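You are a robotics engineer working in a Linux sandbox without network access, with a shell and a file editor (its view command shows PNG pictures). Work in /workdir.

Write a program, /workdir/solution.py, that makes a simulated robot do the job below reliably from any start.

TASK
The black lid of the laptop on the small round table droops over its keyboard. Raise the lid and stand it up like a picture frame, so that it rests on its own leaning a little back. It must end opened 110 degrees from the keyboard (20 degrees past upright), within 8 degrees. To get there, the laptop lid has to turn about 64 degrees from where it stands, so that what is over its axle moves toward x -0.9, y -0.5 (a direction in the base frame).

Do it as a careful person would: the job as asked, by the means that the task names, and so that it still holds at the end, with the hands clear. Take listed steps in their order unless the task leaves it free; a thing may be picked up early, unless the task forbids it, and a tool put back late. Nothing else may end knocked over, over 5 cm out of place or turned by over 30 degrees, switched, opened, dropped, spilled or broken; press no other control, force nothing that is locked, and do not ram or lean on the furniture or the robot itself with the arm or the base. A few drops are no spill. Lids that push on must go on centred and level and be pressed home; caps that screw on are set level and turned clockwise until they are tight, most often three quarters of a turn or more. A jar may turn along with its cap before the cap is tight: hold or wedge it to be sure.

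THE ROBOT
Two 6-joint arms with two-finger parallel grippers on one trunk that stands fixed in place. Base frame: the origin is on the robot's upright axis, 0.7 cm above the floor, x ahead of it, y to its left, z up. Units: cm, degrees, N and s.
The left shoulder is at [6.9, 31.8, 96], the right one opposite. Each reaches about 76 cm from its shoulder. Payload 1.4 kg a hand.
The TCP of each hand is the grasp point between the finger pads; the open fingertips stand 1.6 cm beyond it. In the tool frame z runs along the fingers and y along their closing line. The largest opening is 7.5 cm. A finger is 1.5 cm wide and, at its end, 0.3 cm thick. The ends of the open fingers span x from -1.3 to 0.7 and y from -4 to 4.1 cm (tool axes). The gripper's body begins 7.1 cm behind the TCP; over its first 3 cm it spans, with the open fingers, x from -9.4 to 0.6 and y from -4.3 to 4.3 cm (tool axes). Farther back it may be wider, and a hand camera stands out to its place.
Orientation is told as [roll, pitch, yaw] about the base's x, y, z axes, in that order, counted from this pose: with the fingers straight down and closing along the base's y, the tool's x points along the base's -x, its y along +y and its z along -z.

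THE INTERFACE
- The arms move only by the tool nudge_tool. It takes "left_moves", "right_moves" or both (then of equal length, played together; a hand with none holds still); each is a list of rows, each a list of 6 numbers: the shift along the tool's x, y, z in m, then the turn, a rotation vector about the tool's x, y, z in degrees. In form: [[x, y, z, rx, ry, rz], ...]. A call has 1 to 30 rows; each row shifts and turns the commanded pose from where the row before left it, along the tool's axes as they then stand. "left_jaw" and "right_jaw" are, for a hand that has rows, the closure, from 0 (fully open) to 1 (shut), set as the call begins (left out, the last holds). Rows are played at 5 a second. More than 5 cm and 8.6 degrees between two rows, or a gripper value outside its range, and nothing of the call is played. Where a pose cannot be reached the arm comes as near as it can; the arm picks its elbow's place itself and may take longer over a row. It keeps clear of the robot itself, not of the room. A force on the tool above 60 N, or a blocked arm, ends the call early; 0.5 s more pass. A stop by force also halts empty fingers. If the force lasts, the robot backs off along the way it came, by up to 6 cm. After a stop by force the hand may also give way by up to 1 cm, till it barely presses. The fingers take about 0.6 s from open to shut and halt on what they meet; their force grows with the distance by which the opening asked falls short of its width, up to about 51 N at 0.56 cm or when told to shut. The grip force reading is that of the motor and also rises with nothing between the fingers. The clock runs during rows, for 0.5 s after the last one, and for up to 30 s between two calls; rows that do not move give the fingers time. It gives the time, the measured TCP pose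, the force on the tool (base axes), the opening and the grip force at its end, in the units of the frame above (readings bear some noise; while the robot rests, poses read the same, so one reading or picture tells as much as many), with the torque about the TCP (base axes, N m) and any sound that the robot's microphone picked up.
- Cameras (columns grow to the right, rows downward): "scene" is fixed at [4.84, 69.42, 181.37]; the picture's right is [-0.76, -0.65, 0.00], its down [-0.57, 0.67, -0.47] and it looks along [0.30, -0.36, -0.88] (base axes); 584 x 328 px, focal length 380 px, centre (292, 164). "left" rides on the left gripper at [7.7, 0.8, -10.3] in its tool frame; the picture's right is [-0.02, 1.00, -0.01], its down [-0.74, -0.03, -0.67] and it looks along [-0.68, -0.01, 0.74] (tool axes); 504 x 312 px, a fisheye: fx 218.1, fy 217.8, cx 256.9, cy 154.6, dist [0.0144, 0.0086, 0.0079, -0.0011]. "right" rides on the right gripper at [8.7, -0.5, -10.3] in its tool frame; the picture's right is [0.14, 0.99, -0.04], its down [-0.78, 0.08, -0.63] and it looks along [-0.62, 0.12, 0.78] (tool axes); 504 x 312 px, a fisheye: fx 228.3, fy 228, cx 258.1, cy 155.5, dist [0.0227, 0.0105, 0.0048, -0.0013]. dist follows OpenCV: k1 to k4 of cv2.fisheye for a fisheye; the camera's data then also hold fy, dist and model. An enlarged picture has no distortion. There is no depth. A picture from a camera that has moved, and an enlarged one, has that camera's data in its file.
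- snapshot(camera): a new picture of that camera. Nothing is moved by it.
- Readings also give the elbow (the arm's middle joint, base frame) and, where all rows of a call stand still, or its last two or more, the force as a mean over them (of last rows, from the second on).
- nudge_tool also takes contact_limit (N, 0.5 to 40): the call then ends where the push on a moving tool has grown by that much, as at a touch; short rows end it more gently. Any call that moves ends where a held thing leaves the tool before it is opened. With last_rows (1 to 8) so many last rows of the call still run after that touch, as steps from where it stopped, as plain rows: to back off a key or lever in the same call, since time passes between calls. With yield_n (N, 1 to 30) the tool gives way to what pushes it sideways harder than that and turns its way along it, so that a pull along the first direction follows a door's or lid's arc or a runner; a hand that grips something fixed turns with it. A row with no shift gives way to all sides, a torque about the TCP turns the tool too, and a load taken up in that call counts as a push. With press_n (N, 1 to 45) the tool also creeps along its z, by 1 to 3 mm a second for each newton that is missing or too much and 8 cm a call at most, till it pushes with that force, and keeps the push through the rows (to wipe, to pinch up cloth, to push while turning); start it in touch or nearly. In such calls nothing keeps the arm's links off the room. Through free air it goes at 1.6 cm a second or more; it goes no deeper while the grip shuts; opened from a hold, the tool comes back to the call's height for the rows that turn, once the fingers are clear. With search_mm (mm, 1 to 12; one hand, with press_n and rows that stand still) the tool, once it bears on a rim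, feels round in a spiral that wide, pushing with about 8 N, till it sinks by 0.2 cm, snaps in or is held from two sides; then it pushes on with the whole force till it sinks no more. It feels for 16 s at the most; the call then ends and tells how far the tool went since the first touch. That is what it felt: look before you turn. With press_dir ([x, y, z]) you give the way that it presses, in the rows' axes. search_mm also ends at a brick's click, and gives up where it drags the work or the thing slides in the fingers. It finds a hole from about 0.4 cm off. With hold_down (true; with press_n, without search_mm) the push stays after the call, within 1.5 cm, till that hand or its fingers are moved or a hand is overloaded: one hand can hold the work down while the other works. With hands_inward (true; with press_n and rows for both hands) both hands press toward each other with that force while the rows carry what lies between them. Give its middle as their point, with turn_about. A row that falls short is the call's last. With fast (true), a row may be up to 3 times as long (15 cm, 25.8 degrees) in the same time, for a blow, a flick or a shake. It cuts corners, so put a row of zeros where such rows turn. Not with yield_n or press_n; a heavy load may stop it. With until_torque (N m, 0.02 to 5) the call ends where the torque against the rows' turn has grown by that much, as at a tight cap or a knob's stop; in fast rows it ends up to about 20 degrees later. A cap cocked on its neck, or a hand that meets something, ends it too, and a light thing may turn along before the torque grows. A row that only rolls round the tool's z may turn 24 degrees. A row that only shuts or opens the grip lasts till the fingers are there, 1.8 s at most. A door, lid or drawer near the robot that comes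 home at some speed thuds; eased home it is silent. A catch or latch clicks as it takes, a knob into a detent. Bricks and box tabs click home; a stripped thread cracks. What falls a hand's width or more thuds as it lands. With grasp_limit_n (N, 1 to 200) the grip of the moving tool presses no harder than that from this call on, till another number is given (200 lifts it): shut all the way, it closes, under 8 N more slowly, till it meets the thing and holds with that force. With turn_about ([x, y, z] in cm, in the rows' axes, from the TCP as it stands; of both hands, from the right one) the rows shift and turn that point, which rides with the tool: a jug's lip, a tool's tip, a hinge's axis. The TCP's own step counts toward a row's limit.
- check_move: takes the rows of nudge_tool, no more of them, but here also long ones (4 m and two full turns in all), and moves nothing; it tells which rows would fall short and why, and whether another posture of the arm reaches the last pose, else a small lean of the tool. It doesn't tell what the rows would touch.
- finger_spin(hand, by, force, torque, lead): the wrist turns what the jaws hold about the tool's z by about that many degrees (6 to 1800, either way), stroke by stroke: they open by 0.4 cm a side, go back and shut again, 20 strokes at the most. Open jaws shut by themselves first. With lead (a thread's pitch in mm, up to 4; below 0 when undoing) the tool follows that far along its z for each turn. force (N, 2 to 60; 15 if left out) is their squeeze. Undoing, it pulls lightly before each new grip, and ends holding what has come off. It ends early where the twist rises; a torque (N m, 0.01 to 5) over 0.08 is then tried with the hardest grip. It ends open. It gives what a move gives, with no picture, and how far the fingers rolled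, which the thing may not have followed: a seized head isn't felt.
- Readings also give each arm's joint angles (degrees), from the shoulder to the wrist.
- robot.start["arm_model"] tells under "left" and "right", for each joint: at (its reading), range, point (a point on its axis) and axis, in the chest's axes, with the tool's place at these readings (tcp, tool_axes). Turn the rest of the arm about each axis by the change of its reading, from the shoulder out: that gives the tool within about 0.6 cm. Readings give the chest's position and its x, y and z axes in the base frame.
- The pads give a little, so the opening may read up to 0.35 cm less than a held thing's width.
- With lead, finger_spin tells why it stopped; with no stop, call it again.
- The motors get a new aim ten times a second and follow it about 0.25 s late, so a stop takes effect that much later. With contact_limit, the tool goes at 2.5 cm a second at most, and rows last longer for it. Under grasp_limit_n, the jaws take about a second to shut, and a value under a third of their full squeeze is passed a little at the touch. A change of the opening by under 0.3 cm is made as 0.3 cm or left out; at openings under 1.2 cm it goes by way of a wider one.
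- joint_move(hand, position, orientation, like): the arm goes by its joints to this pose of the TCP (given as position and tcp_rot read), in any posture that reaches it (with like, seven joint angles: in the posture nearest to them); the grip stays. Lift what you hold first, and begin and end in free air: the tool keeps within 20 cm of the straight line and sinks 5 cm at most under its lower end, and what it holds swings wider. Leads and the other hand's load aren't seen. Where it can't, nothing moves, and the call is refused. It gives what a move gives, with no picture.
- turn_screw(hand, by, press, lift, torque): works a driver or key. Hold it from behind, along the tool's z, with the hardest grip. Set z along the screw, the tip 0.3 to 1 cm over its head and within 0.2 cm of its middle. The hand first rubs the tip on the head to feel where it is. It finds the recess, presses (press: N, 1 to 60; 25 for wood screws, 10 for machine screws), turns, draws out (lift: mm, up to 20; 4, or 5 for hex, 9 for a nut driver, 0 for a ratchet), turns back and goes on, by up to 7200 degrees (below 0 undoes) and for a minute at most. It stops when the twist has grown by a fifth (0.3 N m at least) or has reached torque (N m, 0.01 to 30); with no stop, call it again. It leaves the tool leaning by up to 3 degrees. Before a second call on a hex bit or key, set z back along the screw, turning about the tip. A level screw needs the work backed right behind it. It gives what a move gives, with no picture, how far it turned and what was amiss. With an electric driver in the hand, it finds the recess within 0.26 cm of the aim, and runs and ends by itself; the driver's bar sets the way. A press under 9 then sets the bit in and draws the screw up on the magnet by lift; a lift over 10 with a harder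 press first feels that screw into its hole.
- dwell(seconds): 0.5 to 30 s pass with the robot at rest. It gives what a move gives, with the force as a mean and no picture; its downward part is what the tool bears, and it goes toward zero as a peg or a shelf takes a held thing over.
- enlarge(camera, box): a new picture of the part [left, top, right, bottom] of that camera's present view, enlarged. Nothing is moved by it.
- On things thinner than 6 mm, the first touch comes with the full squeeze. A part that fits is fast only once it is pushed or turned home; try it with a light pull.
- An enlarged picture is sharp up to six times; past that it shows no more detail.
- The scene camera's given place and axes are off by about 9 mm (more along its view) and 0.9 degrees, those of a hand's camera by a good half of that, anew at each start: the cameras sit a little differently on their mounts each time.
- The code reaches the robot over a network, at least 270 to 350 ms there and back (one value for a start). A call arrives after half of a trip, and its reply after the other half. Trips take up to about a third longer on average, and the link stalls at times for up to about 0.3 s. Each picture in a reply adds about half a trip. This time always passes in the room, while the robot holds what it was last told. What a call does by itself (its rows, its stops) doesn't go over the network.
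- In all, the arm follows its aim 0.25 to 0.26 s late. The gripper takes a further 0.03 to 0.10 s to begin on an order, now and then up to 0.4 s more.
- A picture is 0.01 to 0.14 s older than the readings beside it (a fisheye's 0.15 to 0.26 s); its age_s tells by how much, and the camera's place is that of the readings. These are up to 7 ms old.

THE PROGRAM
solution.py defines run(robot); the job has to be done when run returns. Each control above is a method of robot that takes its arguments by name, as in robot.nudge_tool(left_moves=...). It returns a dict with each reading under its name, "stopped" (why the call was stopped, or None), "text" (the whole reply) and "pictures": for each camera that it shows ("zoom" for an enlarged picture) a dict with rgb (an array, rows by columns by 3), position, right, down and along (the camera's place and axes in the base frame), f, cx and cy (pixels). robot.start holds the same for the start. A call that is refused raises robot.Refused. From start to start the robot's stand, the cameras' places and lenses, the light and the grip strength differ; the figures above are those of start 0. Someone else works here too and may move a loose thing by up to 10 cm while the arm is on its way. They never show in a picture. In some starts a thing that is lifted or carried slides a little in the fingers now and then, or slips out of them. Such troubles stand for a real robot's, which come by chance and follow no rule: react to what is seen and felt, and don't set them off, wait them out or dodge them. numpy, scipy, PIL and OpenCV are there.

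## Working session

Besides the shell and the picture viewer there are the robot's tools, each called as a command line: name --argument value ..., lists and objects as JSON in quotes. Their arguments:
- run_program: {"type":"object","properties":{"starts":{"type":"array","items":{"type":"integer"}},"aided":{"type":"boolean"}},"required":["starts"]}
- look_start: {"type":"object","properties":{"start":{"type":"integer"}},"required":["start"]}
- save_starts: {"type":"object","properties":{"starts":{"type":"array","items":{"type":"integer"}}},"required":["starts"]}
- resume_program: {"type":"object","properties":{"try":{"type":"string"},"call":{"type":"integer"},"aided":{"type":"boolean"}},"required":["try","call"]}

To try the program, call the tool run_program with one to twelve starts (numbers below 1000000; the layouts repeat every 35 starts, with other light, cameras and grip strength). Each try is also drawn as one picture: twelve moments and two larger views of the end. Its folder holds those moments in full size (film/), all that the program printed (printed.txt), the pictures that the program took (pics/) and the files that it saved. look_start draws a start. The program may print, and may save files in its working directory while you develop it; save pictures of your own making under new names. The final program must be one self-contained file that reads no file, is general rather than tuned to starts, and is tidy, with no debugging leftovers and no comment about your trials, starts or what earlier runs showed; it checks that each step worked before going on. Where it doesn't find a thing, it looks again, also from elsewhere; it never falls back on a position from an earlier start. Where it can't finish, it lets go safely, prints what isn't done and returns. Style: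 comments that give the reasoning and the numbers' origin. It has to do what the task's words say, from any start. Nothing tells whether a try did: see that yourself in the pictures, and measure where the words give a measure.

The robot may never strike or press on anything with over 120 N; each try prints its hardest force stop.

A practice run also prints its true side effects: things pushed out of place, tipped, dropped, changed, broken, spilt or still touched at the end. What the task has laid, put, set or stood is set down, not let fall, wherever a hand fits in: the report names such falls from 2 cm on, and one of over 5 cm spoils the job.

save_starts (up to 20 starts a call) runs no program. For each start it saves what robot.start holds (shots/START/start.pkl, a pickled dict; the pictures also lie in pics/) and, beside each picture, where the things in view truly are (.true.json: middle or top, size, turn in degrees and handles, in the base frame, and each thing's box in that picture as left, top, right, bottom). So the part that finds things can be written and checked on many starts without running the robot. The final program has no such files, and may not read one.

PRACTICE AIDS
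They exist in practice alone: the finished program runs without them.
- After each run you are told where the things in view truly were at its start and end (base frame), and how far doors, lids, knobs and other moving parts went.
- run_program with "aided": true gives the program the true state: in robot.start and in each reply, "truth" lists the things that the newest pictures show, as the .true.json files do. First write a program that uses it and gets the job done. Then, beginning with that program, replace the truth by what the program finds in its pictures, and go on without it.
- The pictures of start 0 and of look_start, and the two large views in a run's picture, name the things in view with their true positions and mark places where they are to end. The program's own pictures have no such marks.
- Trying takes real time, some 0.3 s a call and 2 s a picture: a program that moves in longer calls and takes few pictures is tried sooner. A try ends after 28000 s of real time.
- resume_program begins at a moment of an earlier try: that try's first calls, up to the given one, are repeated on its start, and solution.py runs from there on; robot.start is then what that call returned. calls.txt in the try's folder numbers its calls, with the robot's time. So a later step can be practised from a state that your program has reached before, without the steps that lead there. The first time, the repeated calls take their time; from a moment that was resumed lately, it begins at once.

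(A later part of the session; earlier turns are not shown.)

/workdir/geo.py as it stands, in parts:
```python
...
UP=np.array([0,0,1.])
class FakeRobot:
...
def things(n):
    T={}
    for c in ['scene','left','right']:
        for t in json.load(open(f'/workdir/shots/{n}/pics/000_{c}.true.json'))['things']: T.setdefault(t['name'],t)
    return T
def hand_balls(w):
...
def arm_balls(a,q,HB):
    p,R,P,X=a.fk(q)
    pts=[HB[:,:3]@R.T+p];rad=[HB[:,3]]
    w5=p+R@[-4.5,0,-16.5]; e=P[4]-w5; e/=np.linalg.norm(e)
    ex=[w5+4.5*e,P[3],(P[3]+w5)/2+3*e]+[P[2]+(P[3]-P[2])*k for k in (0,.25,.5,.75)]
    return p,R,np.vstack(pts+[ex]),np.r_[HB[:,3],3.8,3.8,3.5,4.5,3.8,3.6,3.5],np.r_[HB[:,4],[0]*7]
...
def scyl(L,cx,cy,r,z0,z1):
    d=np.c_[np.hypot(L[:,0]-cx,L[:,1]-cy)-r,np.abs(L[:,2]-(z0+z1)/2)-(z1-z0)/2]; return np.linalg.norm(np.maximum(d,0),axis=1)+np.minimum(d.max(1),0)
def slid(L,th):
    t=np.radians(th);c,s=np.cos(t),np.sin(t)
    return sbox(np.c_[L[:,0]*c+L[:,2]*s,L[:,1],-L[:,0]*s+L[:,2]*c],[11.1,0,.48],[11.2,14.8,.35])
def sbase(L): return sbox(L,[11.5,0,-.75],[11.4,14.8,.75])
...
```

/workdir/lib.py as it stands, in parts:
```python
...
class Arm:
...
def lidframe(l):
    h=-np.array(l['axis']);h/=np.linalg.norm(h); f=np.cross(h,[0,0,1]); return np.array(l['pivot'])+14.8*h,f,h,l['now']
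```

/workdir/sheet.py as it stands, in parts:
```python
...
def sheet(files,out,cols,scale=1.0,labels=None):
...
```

```bash
cd /workdir && ls && cat lib.py && cat geo.py && cat solution.py
```

```text
__pycache__
geo.py
kin.py
lib.py
pics
runs
sheet.py
shots
solution.py
start0
study1.py
study2.py
tab.py
import numpy as np,pickle
from scipy.spatial.transform import Rotation as Rot
from scipy.optimize import least_squares
np.set_printoptions(precision=2,suppress=True,linewidth=200)
J=[0,1,3,4,5,6]
R0=np.diag([-1.,1,-1])
def rot(axis,a):
    x,y,z=axis; K=np.array([[0,-z,y],[z,0,-x],[-y,x,0]])
    return np.eye(3)+np.sin(a)*K+(1-np.cos(a))*K@K
def rpy2R(a): return Rot.from_euler('xyz',a,degrees=True).as_matrix()@R0
def rv(R): return np.degrees(Rot.from_matrix(R).as_rotvec())
class Arm:
    def __init__(s,robot,side):
        start=robot.start; s.robot=robot; s.side=side
        m=start['arm_model'][side]; c=np.array(start['chest position']); A=np.array(start['chest axes']).T
        s.at=np.array(m['at'])[J]; s.rng=np.array(m['range'])[J]
        s.pt=np.array(m['point'])[J]@A.T+c; s.ax=np.array(m['axis'])[J]@A.T
        s.ax/=np.linalg.norm(s.ax,axis=1)[:,None]
        s.tcp=A@np.array(m['tcp'])+c; s.R=Rot.from_matrix(A@np.array(m['tool_axes']).T).as_matrix()
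        s.q=s.at.copy(); s.cp,s.cR=s.fk(s.q)[:2]; s.last=start
    def fk(s,q):
        R=np.eye(3);t=np.zeros(3);P=[];X=[]
        for i in range(6):
            P.append(R@s.pt[i]+t);X.append(R@s.ax[i])
            r=rot(s.ax[i],np.radians(q[i]-s.at[i]))
            t=t+R@(s.pt[i]-r@s.pt[i]);R=R@r
        return R@s.tcp+t,R@s.R,np.array(P),np.array(X)
    def ik(s,p,R,q0,wr=0.3):
        def f(q):
            a,B=s.fk(q)[:2]; return np.r_[a-p,wr*rv(R.T@B),0.001*(q-q0)]
        lo=s.rng[:,0]+3;hi=s.rng[:,1]-3; lo[2]=22
        r=least_squares(f,np.clip(q0,lo+.1,hi-.1),bounds=(lo,hi)); return r.x,np.linalg.norm(r.fun[:3]),np.linalg.norm(r.fun[3:6])/wr
    def rows(s,qs,ds=3.,da=6.):
        rows=[];q=s.q;p,R=s.cp,s.cR
        for q1 in qs:
            n=1
            while True:
                ps=[s.fk(q+(q1-q)*k/n)[:2] for k in range(n+1)]
                if all(np.linalg.norm(a[0]-b[0])<=ds and np.linalg.norm(rv(a[1].T@b[1]))<=da for a,b in zip(ps,ps[1:])):break
                n+=1
            for p1,R1 in ps[1:]:
                rows.append([*(R.T@(p1-p)/100),*rv(R.T@R1)]);p,R=p1,R1
            q=q1
        s.q=q;s.cp,s.cR=p,R
        return [[float(v) for v in r] for r in rows]
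    def go(s,qs,jaw=None,ds=3.,da=6.,**kw):
        rows=s.rows(qs,ds,da)
        for i in range(0,len(rows),30):
            a={s.side+'_moves':rows[i:i+30],**kw}
            if jaw is not None:a[s.side+'_jaw']=jaw
            r=s.last=s.robot.nudge_tool(**a)
            if r['stopped']: print('STOPPED',r['stopped']);break
        s.report();return r
    def report(s):
        r=s.last;p=np.array(r[s.side+'_position']);R=rpy2R(r[s.side+'_tcp_rot']);q=np.array(r[s.side+'_joint angles'])[J]
        a,B=s.fk(q)[:2]
        print(f"t={r['time']:.1f} p",p,'dp',p-s.cp,'dR',rv(R@s.cR.T),'dq',q-s.q,'F',r[s.side+'_contact_force'],'w',r[s.side+'_width'],'fkerr',round(np.linalg.norm(a-p),2),round(np.linalg.norm(rv(B.T@R)),2))
def truth(r,name):
    t=r.get('truth') or []
    if isinstance(t,dict): t=t.get('things',[])
    for x in t:
        if x['name']==name:return x
def lidframe(l):
    h=-np.array(l['axis']);h/=np.linalg.norm(h); f=np.cross(h,[0,0,1]); return np.array(l['pivot'])+14.8*h,f,h,l['now']
from lib import *
import json
UP=np.array([0,0,1.])
class FakeRobot:
    def __init__(s,n): s.start=pickle.load(open(f'/workdir/shots/{n}/start.pkl','rb'))
def things(n):
    T={}
    for c in ['scene','left','right']:
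        for t in json.load(open(f'/workdir/shots/{n}/pics/000_{c}.true.json'))['things']: T.setdefault(t['name'],t)
    return T
def hand_balls(w):
    g=w/2;B=[]
    for s in (1,-1):
        for z,xs,t0,t1 in [(1.6,(.7,-.6),0,.25),(0,(.7,-2),0,.55),(-2,(.7,-3.8),.1,1.1),(-4,(.7,-6),.3,2.),(-6.3,(.7,-4,-9.4),.4,2.8)]:
            for x in xs:
                for t in (t0,t1): B.append((x,s*(g+t),z,0,s if z>-5 else 0))
    for x in (.6,-4.4,-9.4):
        for y in (-4.3,0,4.3):
            for z in (-7.1,-9.3): B.append((x,y,z,0,0))
    B+=[(-4.5,0,-12,3,0),(-4.5,0,-16,3.2,0),(-8.3,0,-11,1.8,0),(9,0,-11.8,1.9,0),(2,0,-12.2,.6,0),(5.5,0,-12.2,.6,0)]
    return np.array(B)
def arm_balls(a,q,HB):
    p,R,P,X=a.fk(q)
    pts=[HB[:,:3]@R.T+p];rad=[HB[:,3]]
    w5=p+R@[-4.5,0,-16.5]; e=P[4]-w5; e/=np.linalg.norm(e)
    ex=[w5+4.5*e,P[3],(P[3]+w5)/2+3*e]+[P[2]+(P[3]-P[2])*k for k in (0,.25,.5,.75)]
    return p,R,np.vstack(pts+[ex]),np.r_[HB[:,3],3.8,3.8,3.5,4.5,3.8,3.6,3.5],np.r_[HB[:,4],[0]*7]
def sbox(L,c,hs):
    d=np.abs(L-c)-hs; return np.linalg.norm(np.maximum(d,0),axis=1)+np.minimum(d.max(1),0)
def scyl(L,cx,cy,r,z0,z1):
    d=np.c_[np.hypot(L[:,0]-cx,L[:,1]-cy)-r,np.abs(L[:,2]-(z0+z1)/2)-(z1-z0)/2]; return np.linalg.norm(np.maximum(d,0),axis=1)+np.minimum(d.max(1),0)
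def slid(L,th):
    t=np.radians(th);c,s=np.cos(t),np.sin(t)
    return sbox(np.c_[L[:,0]*c+L[:,2]*s,L[:,1],-L[:,0]*s+L[:,2]*c],[11.1,0,.48],[11.2,14.8,.35])
def sbase(L): return sbox(L,[11.5,0,-.75],[11.4,14.8,.75])
def edge(th,h,r=22.25,n=0.15):
    t=np.radians(th);return np.array([r*np.cos(t)-n*np.sin(t),h,r*np.sin(t)+n*np.cos(t)])
import sys; sys.path.insert(0,'/workdir')
from lib import *
def run(robot):
    a=Arm(robot,'right')
    l=truth(robot.start,'laptop lid')
    O,f,h,th0=lidframe(l);up=np.array([0,0,1.])
    r1=6.3;dl=np.radians(15)
    def pose(th,w,out=0,dz=0):
        t=np.radians(th/2);b=f*np.cos(t)+up*np.sin(t);c=-f*np.sin(t)+up*np.cos(t)
        z=h*np.cos(dl)-c*np.sin(dl);x=-b;y=np.cross(z,x);R=np.c_[x,y,z]
        tip=O+r1*f-(14.8-2.8+out)*h+dz*up
        return tip-R@[0.7,-(w/2+0.3),1.6],R
    q,e,er=a.ik(*pose(th0,0,8,2.5),np.array([0,80,60,0,20,60.]));print(q,e,er)
    qm=a.q.copy();qm[3]=0;qm[0]=-15
    a.go([qm,q],jaw=1.0)
    qs=[]
    for o in [5,2,0]:
        q,e,er=a.ik(*pose(th0,0,o,1.8),q);qs.append(q)
    a.go(qs,ds=1.5)
    q,e,er=a.ik(*pose(th0,0,0,-1.5),q);a.go([q],ds=.7)
    th=th0
    for w in [2.5,3.5,4.2,4.8,5.4,6,6.5,7,7.5,7.5]:
        q,e,er=a.ik(*pose(th,w,0,-2.5),q)
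        r=a.go([q,q,q],jaw=1-w/7.5)
        l=truth(robot.snapshot(camera='right'),'laptop lid') or truth(robot.snapshot(camera='scene'),'laptop lid')
        th=l['now'];print('   ',w,'th',th,l['pivot'],l['axis'],'grip',r['right_gripper_force'],r['right_wrist_torque'])
    robot.snapshot(camera='scene')
```

View /workdir/start0/pics/000_scene.png

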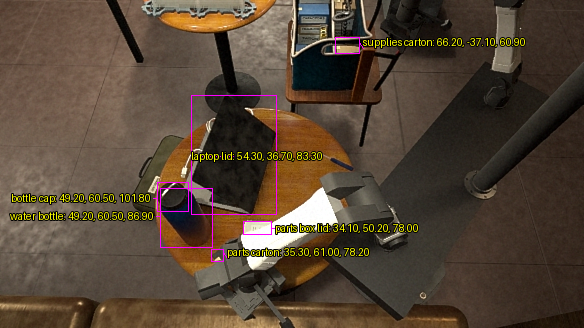

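```bash
cd /workdir && ls runs && ls runs/*13*/pics && cat study2.py && cat sheet.py && cat tab.py
```

```text
002_start1
004_start8
005_start1
005_start2
005_start3
005_start8
006_start3
006_start36
006_start43
006_start8
007_start13
008_start8
000_left.json
000_left.png
000_right.json
000_right.png
000_scene.json
000_scene.png
004_zoom.json
004_zoom.png
006_zoom.json
006_zoom.png
009_zoom.json
009_zoom.png
013_zoom.json
013_zoom.png
from geo import *
def stab(L): return scyl(L,-1,8,31.5,-4.5,-1.5)
def lever(a,O,A,th,f1,h1,q0,w=7.5,sgn=1,qp=None):
    HB=hand_balls(w);g=w/2
    t=np.radians(th);u=np.array([np.cos(t),0,np.sin(t)]);n=np.array([-np.sin(t),0,np.cos(t)])
    ist=np.r_[(HB[:,4]==sgn)&(HB[:,2]>-1),[False]*7]
    isc=np.r_[(HB[:,0]==-9.4)&(HB[:,1]*sgn<0),[False]*7]
    def f(q,info=False):
        p,R,B,rad,fin=arm_balls(a,q,HB);L=(B-O)@A;Rl=A.T@R
        tip=(p+R@[0.7,sgn*(g+.25),1.6]-O)@A
        c=(p+R@[-9.4,-sgn*(g+2.8),-6.5]-O)@A
        dl=(slid(L,th)-rad)[~isc];db=(np.minimum(sbase(L),stab(L))-rad)[~ist]
        if info: return f"tip{tip.round(1)} r2 {c@u:.1f} n{c@n:.1f} ch{c[1]:.1f} z{Rl[:,2]} lid{dl.min():.1f} base{db.min():.1f} q{q.round(0)}"
        return np.r_[5*(tip[[0,2]]-[f1,0]),.7*(tip[1]-h1),5*(c@n-0.1),3*max(0,-12.5-c[1]),0.2*(c@u-20),3*np.maximum(0,1-dl),3*np.maximum(0,1.0-db)]
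    lo=a.rng[:,0]+8;hi=a.rng[:,1]-8;lo[2]=25
    r=least_squares(f,np.clip(q0,lo+.1,hi-.1),bounds=(lo,hi));return r.x,f(r.x,True),r.cost
if __name__=='__main__':
  for s in [33,8,5]:
    rb=FakeRobot(s);T=things(s);O,f,h,th0=lidframe(T['laptop lid']);A=np.c_[f,h,UP]
    a=Arm(rb,'right');print('start',s,th0)
    for f1 in [15,10.5]:
      for th,w in [(45,0),(55,7.5),(75,7.5),(90,7.5),(110,7.5)]:
            res=[lever(a,O,A,th,f1,-10,np.array([0,70,40,50,50,r6]),w=w,sgn=sg) for sg,r6 in [(1,60),(1,-60),(-1,60),(-1,-60)]]
            k=np.argmin([r[2] for r in res]);print('  ',th,k,res[k][1])
import sys,cv2,numpy as np
def sheet(files,out,cols,scale=1.0,labels=None):
    ims=[cv2.imread(f) for f in files]
    h=max(i.shape[0] for i in ims); w=max(i.shape[1] for i in ims)
    rows=(len(ims)+cols-1)//cols
    S=np.zeros((rows*h,cols*w,3),np.uint8)
    for k,i in enumerate(ims):
        i=i.copy()
        cv2.putText(i,str(labels[k] if labels else k),(5,22),0,0.7,(0,255,255),2)
        S[k//cols*h:k//cols*h+i.shape[0],k%cols*w:k%cols*w+i.shape[1]]=i
    if scale!=1: S=cv2.resize(S,None,fx=scale,fy=scale,interpolation=cv2.INTER_AREA)
    cv2.imwrite(out,S)
if __name__=='__main__':
    for a in range(0,36,12):
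        sheet([f'shots/{s}/pics/000_scene.png' for s in range(a,a+12)],f'pics/sheet{a}.png',3,labels=list(range(a,a+12)))
import pickle,json,glob,numpy as np
for s in range(40):
    d=pickle.load(open(f'shots/{s}/start.pkl','rb'))
    T={}
    for c in ['scene','left','right']:
        for t in json.load(open(f'shots/{s}/pics/000_{c}.true.json'))['things']:
            T.setdefault(t['name'],t)
    l=T.get('laptop lid'); b=T.get('laptop'); w=T.get('water bottle')
    print(s,'cam',d['pictures']['scene']['position'].round(0),d['pictures']['scene']['f'],'L',np.round(d['left_position']),'R',np.round(d['right_position']))
    if l: print('    lid',l['centre'],'h',l['handles'],'ax',l['axis'],'piv',l['pivot'],l['now'],l['shut_open'])
    if b: print('    base',b['centre'],b['size'],b['yaw'],b['foot_top_z'], 'bottle',w and w['centre'])
```

```bash
cd /workdir && python -c "
from sheet import sheet
d='runs/007_start13/pics/'
sheet([d+'004_zoom.png',d+'006_zoom.png',d+'009_zoom.png',d+'013_zoom.png'],'pics/geo13.png',2)
sheet(['shots/8/pics/000_left.png','shots/8/pics/000_right.png','shots/0/pics/000_left.png','shots/0/pics/000_right.png','shots/8/pics/000_scene.png','shots/7/pics/000_scene.png'],'pics/st.png',2)
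"; cat shots/8/pics/000_scene.true.json | head -c 3000
```

```text
{"time_s": 0.0, "things": [{"name": "laptop lid", "centre": [62.9, -11.0, 85.1], "handles": [[69.6, -13.0, 93.6]], "moves": "turns", "axis": [-0.28, -0.96, 0.0], "pivot": [52.3, -23.4, 76.2], "now": 50.5, "shut_open": [0.0, 130.0], "box": [323, 139, 413, 293]}, {"name": "laptop cable plug", "centre": [60.7, -26.5, 75.5], "size": [1.1, 0.6, 2.5], "yaw": 164.0, "tilt": 90, "foot_top_z": [75.2, 75.8], "box": [362, 306, 368, 316]}, {"name": "adapter lead", "centre": [60.8, -32.6, 75.0], "corners": [[60.3, -27.7, 75.5], [62.4, -36.1, 73.2], [63.0, -36.1, 72.7], [60.3, -27.7, 75.5]], "top_z": 76.0}, {"name": "small screwdriver", "centre": [39.6, -6.1, 75.4], "size": [1.5, 1.5, 14.3], "yaw": 140.0, "tilt": 90, "foot_top_z": [74.4, 76.3], "box": [232, 205, 270, 252]}, {"name": "parts carton", "centre": [62.7, 21.1, 79.6], "size": [4.9, 4.9, 9.7], "yaw": 75.0, "tilt": 0, "foot_top_z": [74.7, 84.4], "box": [322, 87, 346, 127]}, {"name": "parts box lid", "centre": [60.1, 11.9, 79.4], "size": [8.0, 8.0, 1.1], "yaw": 77.0, "tilt": 0, "foot_top_z": [78.8, 79.9], "box": [312, 125, 347, 157]}, {"name": "small parts box", "centre": [60.1, 11.9, 77.1], "size": [7.5, 7.5, 4.8], "yaw": 77.0, "tilt": 0, "foot_top_z": [74.7, 79.5], "box": [313, 155, 345, 165]}, {"name": "small screwdriver", "centre": [34.8, 1.3, 75.4], "size": [1.5, 1.5, 14.3], "yaw": -67.0, "tilt": 90, "foot_top_z": [74.4, 76.3], "box": [199, 188, 255, 218]}, {"name": "laptop", "centre": [67.5, -12.3, 75.5], "size": [22.8, 1.5, 29.6], "yaw": 164.0, "tilt": 90, "foot_top_z": [74.7, 76.2], "box": [355, 182, 437, 316]}, {"name": "water bottle", "centre": [75.0, 11.0, 88.3], "size": [8.6, 8.6, 27.2], "yaw": 54.0, "tilt": 0, "foot_top_z": [74.7, 101.9], "box": [371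, 73, 430, 153]}, {"name": "usb cable", "centre": [77.4, -24.0, 74.4], "corners": [[66.4, -35.8, 70.2], [67.0, -35.8, 69.8], [84.9, -10.7, 75.1], [75.9, -12.9, 76.6]], "top_z": 76.9, "box": [418, 222, 468, 328]}, {"name": "bottle cap", "centre": [75.0, 11.0, 103.1], "size": [6.4, 6.4, 5.2], "yaw": 54.0, "tilt": 0, "foot_top_z": [100.5, 105.7], "box": [396, 54, 432, 89]}]}
```

View /workdir/pics/geo13.png

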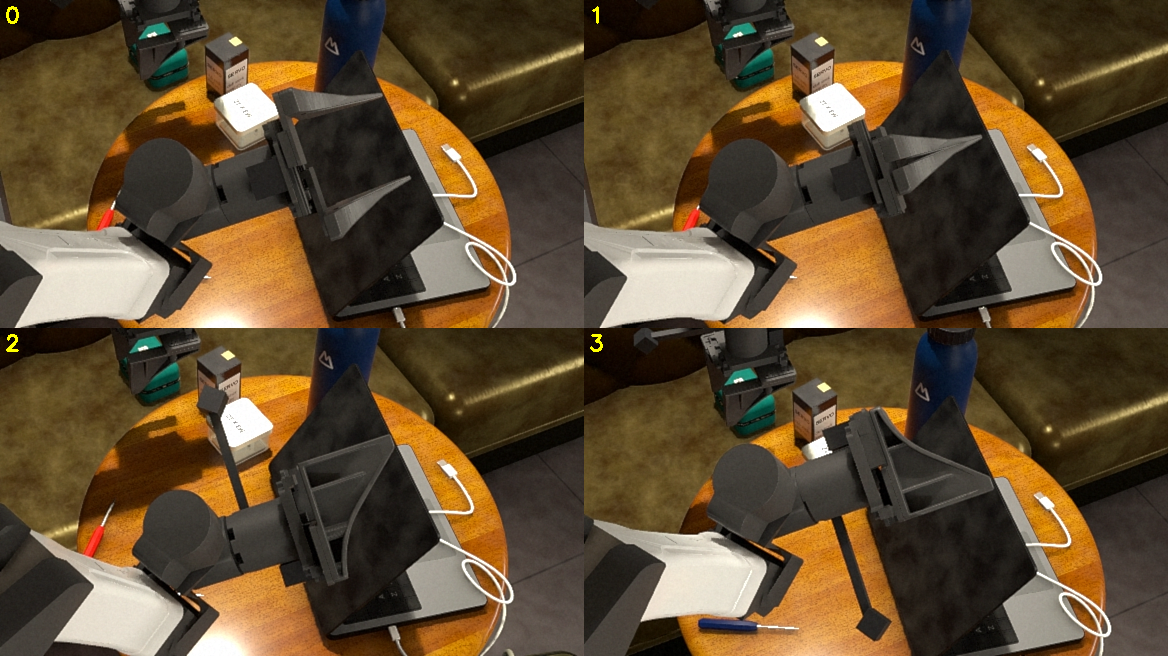

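View /workdir/pics/st.png

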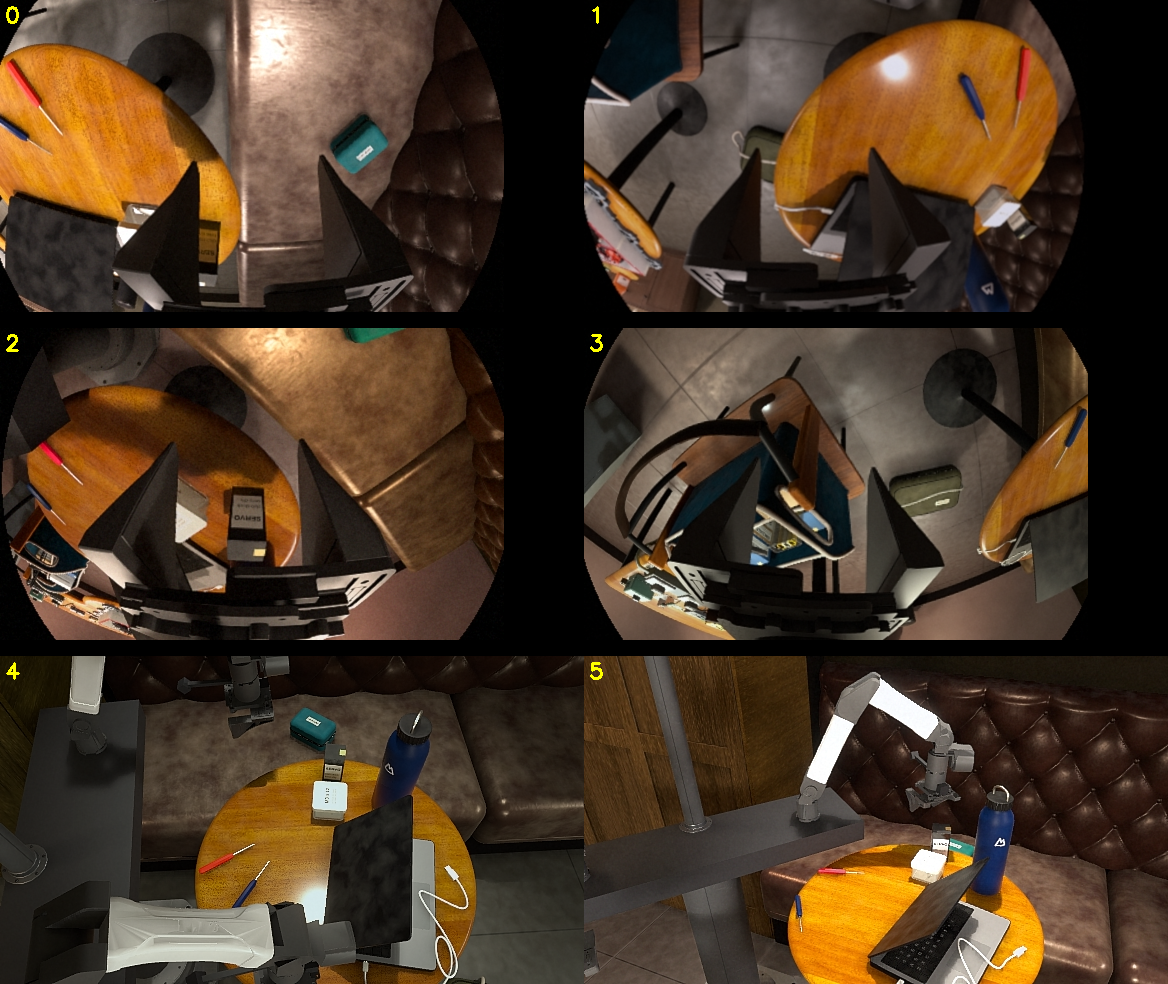

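```bash
cd /workdir && python -c "import mujoco" 2>&1 | tail -1; cat > rect.py <<'E'
from geo import *
import cv2
ims=[];lab=[]
for s in range(35):
    rb=FakeRobot(s);T=things(s)
    if 'laptop lid' not in T: continue
    O,f,h,th=lidframe(T['laptop lid']);P=rb.start['pictures']['scene']
    c=(np.array(P['position'])-O);cl=np.array([c@f,c@h,c[2]])
    if cl[1]>-15 and cl[0]<0: continue
    F,H=np.meshgrid(np.arange(32,-4,-.15),np.arange(20,-28,-.15),indexing='ij')
    X=O+F[...,None]*f+H[...,None]*h-np.array(P['position'])
    z=X@P['along'];u=P['cx']+P['f']*(X@P['right'])/z;v=P['cy']+P['f']*(X@P['down'])/z
    im=cv2.remap(np.asarray(P['rgb'])[...,::-1].copy(),u.astype('f4'),v.astype('f4'),cv2.INTER_CUBIC)
    px=lambda a,b:(int((20-b)/.15),int((32-a)/.15))
    cv2.rectangle(im,px(22.9,14.8),px(0,-14.8),(0,255,0),1);cv2.circle(im,px(15,-11),3,(0,0,255),-1)
    cv2.putText(im,str(s),(3,20),0,.6,(0,255,255),2);ims.append(im)
print(len(ims));ims=ims[:16]
while len(ims)%4: ims.append(ims[0]*0)
cv2.imwrite('pics/rect.png',np.vstack([np.hstack(ims[i:i+4]) for i in range(0,len(ims),4)]))
E
python rect.py
```

```text
22
```

View /workdir/pics/rect.png

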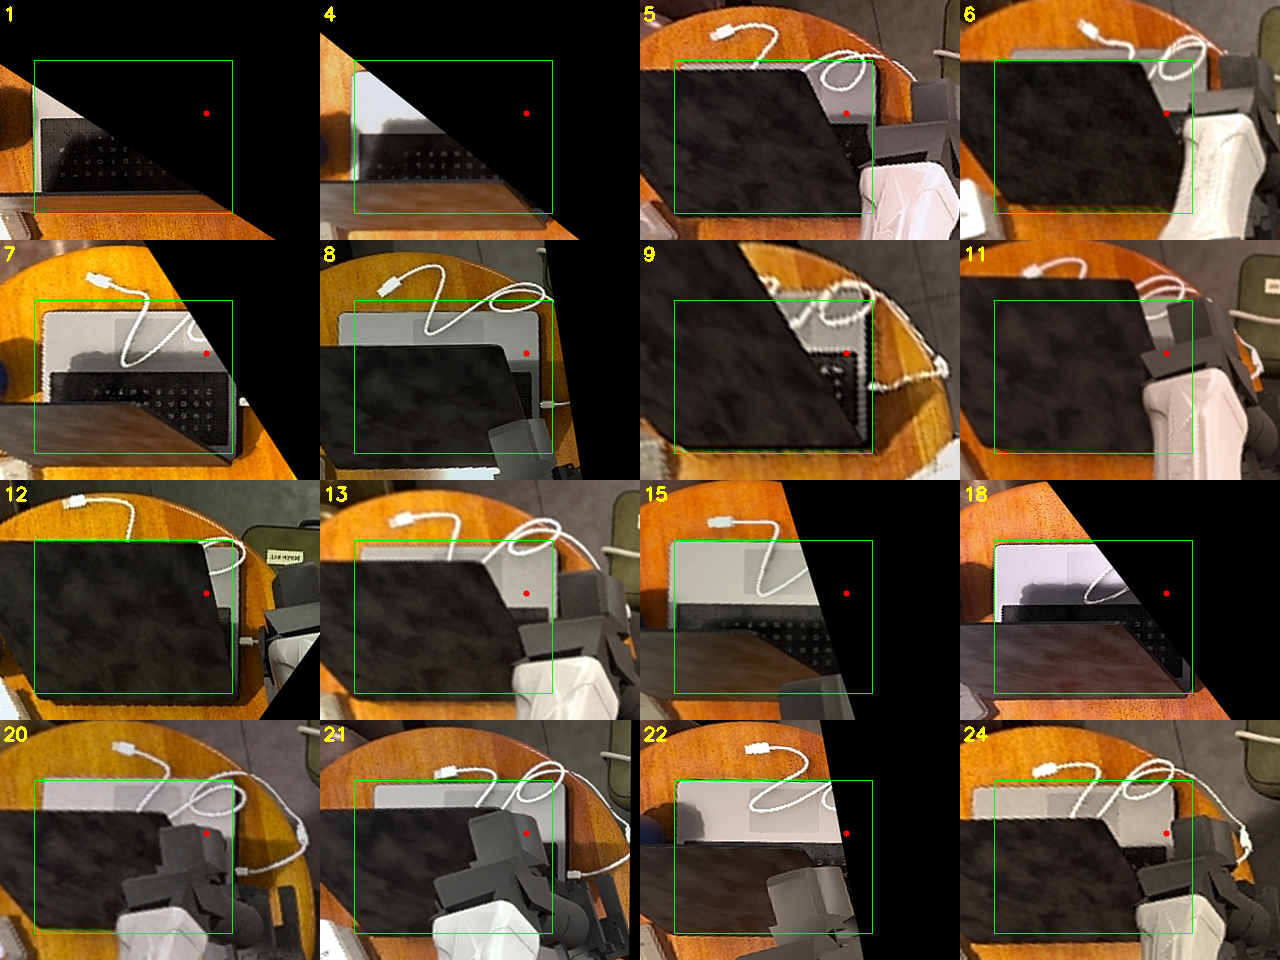

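```bash
cd /workdir && cat > lever.py <<'E'
from geo import *
def stab(L): return scyl(L,-1,8,31.5,-4.5,-1.5)
def lever(a,O,A,th,f1,h1,q0,w=7.5,sgn=1,dz=0,wr=0.2,r2=20):
    HB=hand_balls(w);g=w/2
    t=np.radians(th);u=np.array([np.cos(t),0,np.sin(t)]);n=np.array([-np.sin(t),0,np.cos(t)])
    ist=np.r_[(HB[:,4]==sgn)&(HB[:,2]>-1),[False]*7]
    isc=np.r_[(HB[:,0]==-9.4)&(HB[:,1]*sgn<0),[False]*7]
    def f(q,info=False):
        p,R,B,rad,fin=arm_balls(a,q,HB);L=(B-O)@A;Rl=A.T@R
        tip=(p+R@[0.7,sgn*(g+.25),1.6]-O)@A
        c=(p+R@[-9.4,-sgn*(g+2.8),-6.5]-O)@A
        dl=(slid(L,th)-rad)[~isc];db=(np.minimum(sbase(L),stab(L))-rad)[~ist]
        if info: return f"tip{tip.round(1)} r2 {c@u:.1f} n{c@n:.1f} ch{c[1]:.1f} z{Rl[:,2]} y{Rl[:,1]} lid{dl.min():.1f} base{db.min():.1f} q{q.round(0)}"
        return np.r_[5*(tip[[0,2]]-[f1,dz]),2*(tip[1]-h1),5*(c@n-0.1),3*max(0,-12.5-c[1]),wr*(c@u-r2),3*np.maximum(0,1-dl),3*np.maximum(0,1.0-db)]
    lo=a.rng[:,0]+8;hi=a.rng[:,1]-8;lo[2]=25
    r=least_squares(f,np.clip(q0,lo+.1,hi-.1),bounds=(lo,hi));return r.x,f(r.x,True),r.cost
if __name__=='__main__':
  for s in [8]:
    rb=FakeRobot(s);T=things(s);O,f,h,th0=lidframe(T['laptop lid']);A=np.c_[f,h,UP]
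    a=Arm(rb,'right');print('start',s,th0)
    for f1,h1 in [(15,-11),(15,-8)]:
      for sg,r6 in [(1,60),(1,-60),(-1,60),(-1,-60)]:
        print(f1,h1,sg,r6);q=np.array([0,70,40,50,50,r6])
        for th,w in [(45,0),(55,7.5),(65,7.5),(75,7.5),(85,7.5)]:
            q,i,c=lever(a,O,A,th,f1,h1,q,w=w,sgn=sg);print('  ',th,i,round(c,1))
E
python lever.py
```

```text
start 8 50.5
15 -11 1 60
   45 tip[ 14.3 -11.2   0.8] r2 20.5 n-0.6 ch-10.7 z[ 0.77 -0.02 -0.64] y[-0.19  0.95 -0.26] lid0.3 base0.8 q[ 12.  59.  73.   2. 112.   0.] 32.4
   55 tip[ 14.5 -11.1   0.4] r2 20.3 n0.3 ch-10.4 z[ 0.94  0.11 -0.32] y[-0.32  0.6  -0.73] lid-0.6 base0.9 q[ 12.  58.  96. -44. 111. -43.] 31.6
   65 tip[ 14.1 -11.    0.7] r2 14.7 n0.2 ch-3.7 z[ 0.87  0.38 -0.31] y[-0.29 -0.11 -0.95] lid-1.3 base0.7 q[ 12.  58. 103. -53.  94. -88.] 58.6
   75 tip[ 13.7 -11.6   1.1] r2 14.1 n-0.3 ch-6.2 z[ 0.85  0.49 -0.19] y[-0.19 -0.05 -0.98] lid-2.1 base0.3 q[  9.  60. 108. -67.  85. -88.] 96.2
   85 tip[ 14.3 -12.4   0.7] r2 11.6 n-0.6 ch-12.8 z[ 0.45  0.87 -0.2 ] y[ 0.01 -0.22 -0.98] lid1.0 base0.0 q[  -5.   63.  101.  -56.   40. -110.] 34.9
15 -11 1 -60
   45 tip[ 14.6 -11.    0.6] r2 18.4 n0.3 ch-7.2 z[ 0.45  0.51 -0.73] y[-0.89  0.18 -0.42] lid-0.2 base0.7 q[  4.  59.  71.  11.  71. -60.] 24.7
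   55 tip[ 13.8 -11.    0.9] r2 20.0 n0.7 ch-6.8 z[ 0.73  0.47 -0.5 ] y[-0.6   0.09 -0.79] lid-0.3 base2.0 q[  7.  52.  95. -27.  82. -71.] 56.0
   65 tip[ 14.3 -11.    0.5] r2 14.7 n-0.1 ch-3.9 z[ 0.82  0.44 -0.36] y[-0.32 -0.17 -0.93] lid-1.7 base0.9 q[ 10.  57. 102. -48.  88. -90.] 55.2
   75 tip[ 13.7 -11.6   1.1] r2 14.1 n-0.3 ch-6.2 z[ 0.85  0.49 -0.19] y[-0.19 -0.05 -0.98] lid-2.1 base0.3 q[  9.  60. 108. -67.  85. -88.] 96.2
   85 tip[ 14.3 -12.4   0.7] r2 11.6 n-0.6 ch-12.8 z[ 0.45  0.87 -0.2 ] y[ 0.01 -0.22 -0.98] lid1.0 base0.0 q[  -5.   63.  101.  -56.   40. -110.] 34.9
15 -11 -1 60
   45 tip[ 14.6 -11.1   0.7] r2 17.3 n-0.4 ch-4.3 z[ 0.73  0.14 -0.67] y[-0.44  0.84 -0.31] lid0.1 base0.6 q[ 10.  58.  75.  -0. 102. -14.] 26.8
   55 tip[ 14.7 -13.1   0.9] r2 15.4 n0.6 ch-3.4 z[ 0.76  0.34 -0.55] y[-0.45  0.89 -0.07] lid-0.7 base0.3 q[  8.  53.  92. -22.  90.  -5.] 71.9
   65 tip[ 14.1 -12.1   0.8] r2 15.2 n-0.3 ch-4.3 z[ 0.71  0.48 -0.51] y[-0.56  0.83 -0.  ] lid-2.6 base0.2 q[  6.  52.  96. -27.  80.  -6.] 135.8
   75 tip[ 14.7 -11.2   0.4] r2 13.4 n-0.2 ch-12.6 z[ 0.22  0.91 -0.35] y[-0.97  0.24  0.01] lid1.2 base0.5 q[ -6.  62.  79.  -9.  31. -38.] 7.6
   85 tip[ 14.3 -11.6   1. ] r2 11.9 n-0.6 ch-12.7 z[ 0.31  0.91 -0.29] y[-0.95  0.29 -0.11] lid1.3 base0.1 q[ -6.  60.  91. -29.  33. -34.] 35.6
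15 -11 -1 -60
   45 tip[ 14.7 -11.9   0.6] r2 17.3 n0.7 ch-7.3 z[ 0.7   0.34 -0.63] y[-0.56  0.8  -0.2 ] lid-0.3 base0.5 q[  6.  55.  83.  -9.  87. -17.] 37.0
   55 tip[ 14.9 -12.8   0.5] r2 16.1 n0.2 ch-3.8 z[ 0.72  0.39 -0.58] y[-0.48  0.87 -0.01] lid-1.4 base0.4 q[  7.  54.  89. -17.  86.  -4.] 71.9
   65 tip[ 15. -11.   0.] r2 15.9 n0.1 ch-11.4 z[ 0.01  0.85 -0.53] y[-0.98  0.11  0.17] lid1.0 base1.3 q[ -5.  82.  25.  55.  34. -57.] 0.3
   75 tip[ 14.6 -11.    0.5] r2 13.8 n-0.3 ch-10.4 z[-0.01  0.73 -0.69] y[-1.   -0.04 -0.02] lid1.6 base0.4 q[ -2.  80.  25.  62.  45. -73.] 11.0
   85 tip[ 14.4 -11.3   1.1] r2 11.3 n-0.4 ch-8.8 z[ 0.02  0.47 -0.88] y[-0.96 -0.23 -0.14] lid2.0 base-0.0 q[  3.  77.  25.  67.  64. -84.] 35.3
15 -8 1 60
   45 tip[14.3 -8.   0.7] r2 19.2 n-0.6 ch-3.3 z[ 0.77  0.01 -0.64] y[-0.45  0.72 -0.53] lid0.2 base0.9 q[ 17.  64.  65.   5. 114. -22.] 32.7
   55 tip[13.9 -8.1  0.7] r2 20.9 n0.1 ch-10.2 z[ 0.89 -0.2  -0.41] y[-0.06  0.84 -0.54] lid-0.4 base0.9 q[ 18.  60.  79. -16. 132. -13.] 63.9
   65 tip[13.4 -8.   1.1] r2 18.8 n-0.3 ch-7.0 z[ 0.96 -0.22 -0.18] y[ 0.03  0.71 -0.7 ] lid-1.2 base0.2 q[ 21.  65.  86. -44. 139. -33.] 116.0
   75 tip[13.1 -8.   1.2] r2 15.2 n0.0 ch-4.8 z[0.98 0.22 0.02] y[-0.07  0.39 -0.92] lid-1.2 base-0.5 q[ 18.  69.  99. -79. 112. -67.] 132.0
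   85 tip[13.1 -7.4  1.1] r2 12.7 n-0.7 ch-3.0 z[ 0.88  0.48 -0.02] y[-0.06  0.06 -1.  ] lid-2.2 base-0.6 q[ 14.  69. 103. -80.  92. -85.] 171.3
15 -8 1 -60
   45 tip[14.5 -8.   0.7] r2 19.2 n0.1 ch-5.4 z[ 0.51  0.52 -0.69] y[-0.86  0.35 -0.37] lid-0.1 base0.8 q[  7.  60.  71.   5.  74. -47.] 30.3
   55 tip[14.  -8.   0.7] r2 20.0 n0.5 ch-4.2 z[ 0.85  0.32 -0.43] y[-0.51  0.26 -0.82] lid-0.3 base1.5 q[ 13.  56.  92. -32.  98. -61.] 54.6
   65 tip[14.4 -8.5  0.4] r2 14.8 n0.0 ch-1.9 z[ 0.8   0.47 -0.36] y[-0.32 -0.16 -0.93] lid-1.9 base0.8 q[ 12.  58.  98. -45.  88. -89.] 57.2
   75 tip[13.7 -8.   1.1] r2 13.9 n-0.3 ch-2.1 z[ 0.84  0.49 -0.23] y[-0.2  -0.11 -0.97] lid-2.1 base0.5 q[ 13.  61. 103. -60.  89. -90.] 97.8
   85 tip[13.6 -9.8  1. ] r2 12.5 n-0.4 ch-8.1 z[ 0.51  0.81 -0.29] y[-0.06 -0.3  -0.95] lid-1.7 base-0.1 q[   1.   58.  103.  -50.   51. -110.] 107.0
15 -8 -1 60
   45 tip[14.3 -8.   0.7] r2 19.3 n-0.5 ch-12.5 z[ 0.77 -0.03 -0.64] y[0.46 0.72 0.51] lid0.2 base0.9 q[ 11.  58.  78.  -2. 112.  62.] 31.2
   55 tip[13.9 -8.2  0.7] r2 20.4 n0.0 ch-12.6 z[ 0.93  0.07 -0.35] y[0.28 0.48 0.83] lid-0.4 base1.3 q[ 11.  56.  97. -40. 112.  71.] 58.1
   65 tip[13.5 -9.4  1.1] r2 18.6 n-0.5 ch-12.6 z[ 0.96  0.24 -0.15] y[-0.03  0.61  0.8 ] lid-1.5 base0.3 q[  9.  59. 106. -66. 101.  55.] 103.9
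   75 tip[12.6 -9.3  1.7] r2 17.1 n-0.9 ch-12.8 z[ 0.99  0.16 -0.02] y[-0.07  0.56  0.82] lid-1.3 base-0.2 q[ 12.  63. 108. -80. 109.  56.] 186.4
   85 tip[11.8 -7.6  1.2] r2 14.5 n-1.8 ch-13.1 z[ 0.99 -0.12 -0.01] y[0.04 0.3  0.95] lid-2.1 base-0.5 q[ 19.  67. 103. -80. 132.  73.] 309.6
15 -8 -1 -60
   45 tip[14.8 -8.2  0.6] r2 16.7 n0.8 ch-3.2 z[ 0.65  0.39 -0.65] y[-0.66  0.71 -0.24] lid-0.3 base0.4 q[  9.  59.  74.  -3.  86. -22.] 45.8
   55 tip[14.1 -8.   0.6] r2 18.9 n0.1 ch-1.2 z[ 0.84  0.26 -0.47] y[-0.16  0.96  0.23] lid-0.5 base0.4 q[ 13.  57.  87. -25. 101.  21.] 63.5
   65 tip[13.6 -8.   0.8] r2 15.6 n-0.7 ch0.1 z[ 0.73  0.43 -0.52] y[-0.49  0.87  0.03] lid-2.3 base0.4 q[ 12.  55.  90. -23.  88.   0.] 149.2
   75 tip[13.4 -7.9  0.9] r2 14.3 n-1.3 ch-1.0 z[ 0.75  0.52 -0.42] y[-0.56  0.83  0.01] lid-3.1 base-1.4 q[ 11.  55.  97. -37.  83.  -3.] 243.7
   85 tip[14.2 -8.1  1.1] r2 12.3 n-0.7 ch-8.3 z[ 0.15  0.83 -0.54] y[-0.99  0.08 -0.15] lid1.7 base-0.1 q[ -0.  61.  70.  14.  41. -58.] 43.4
```

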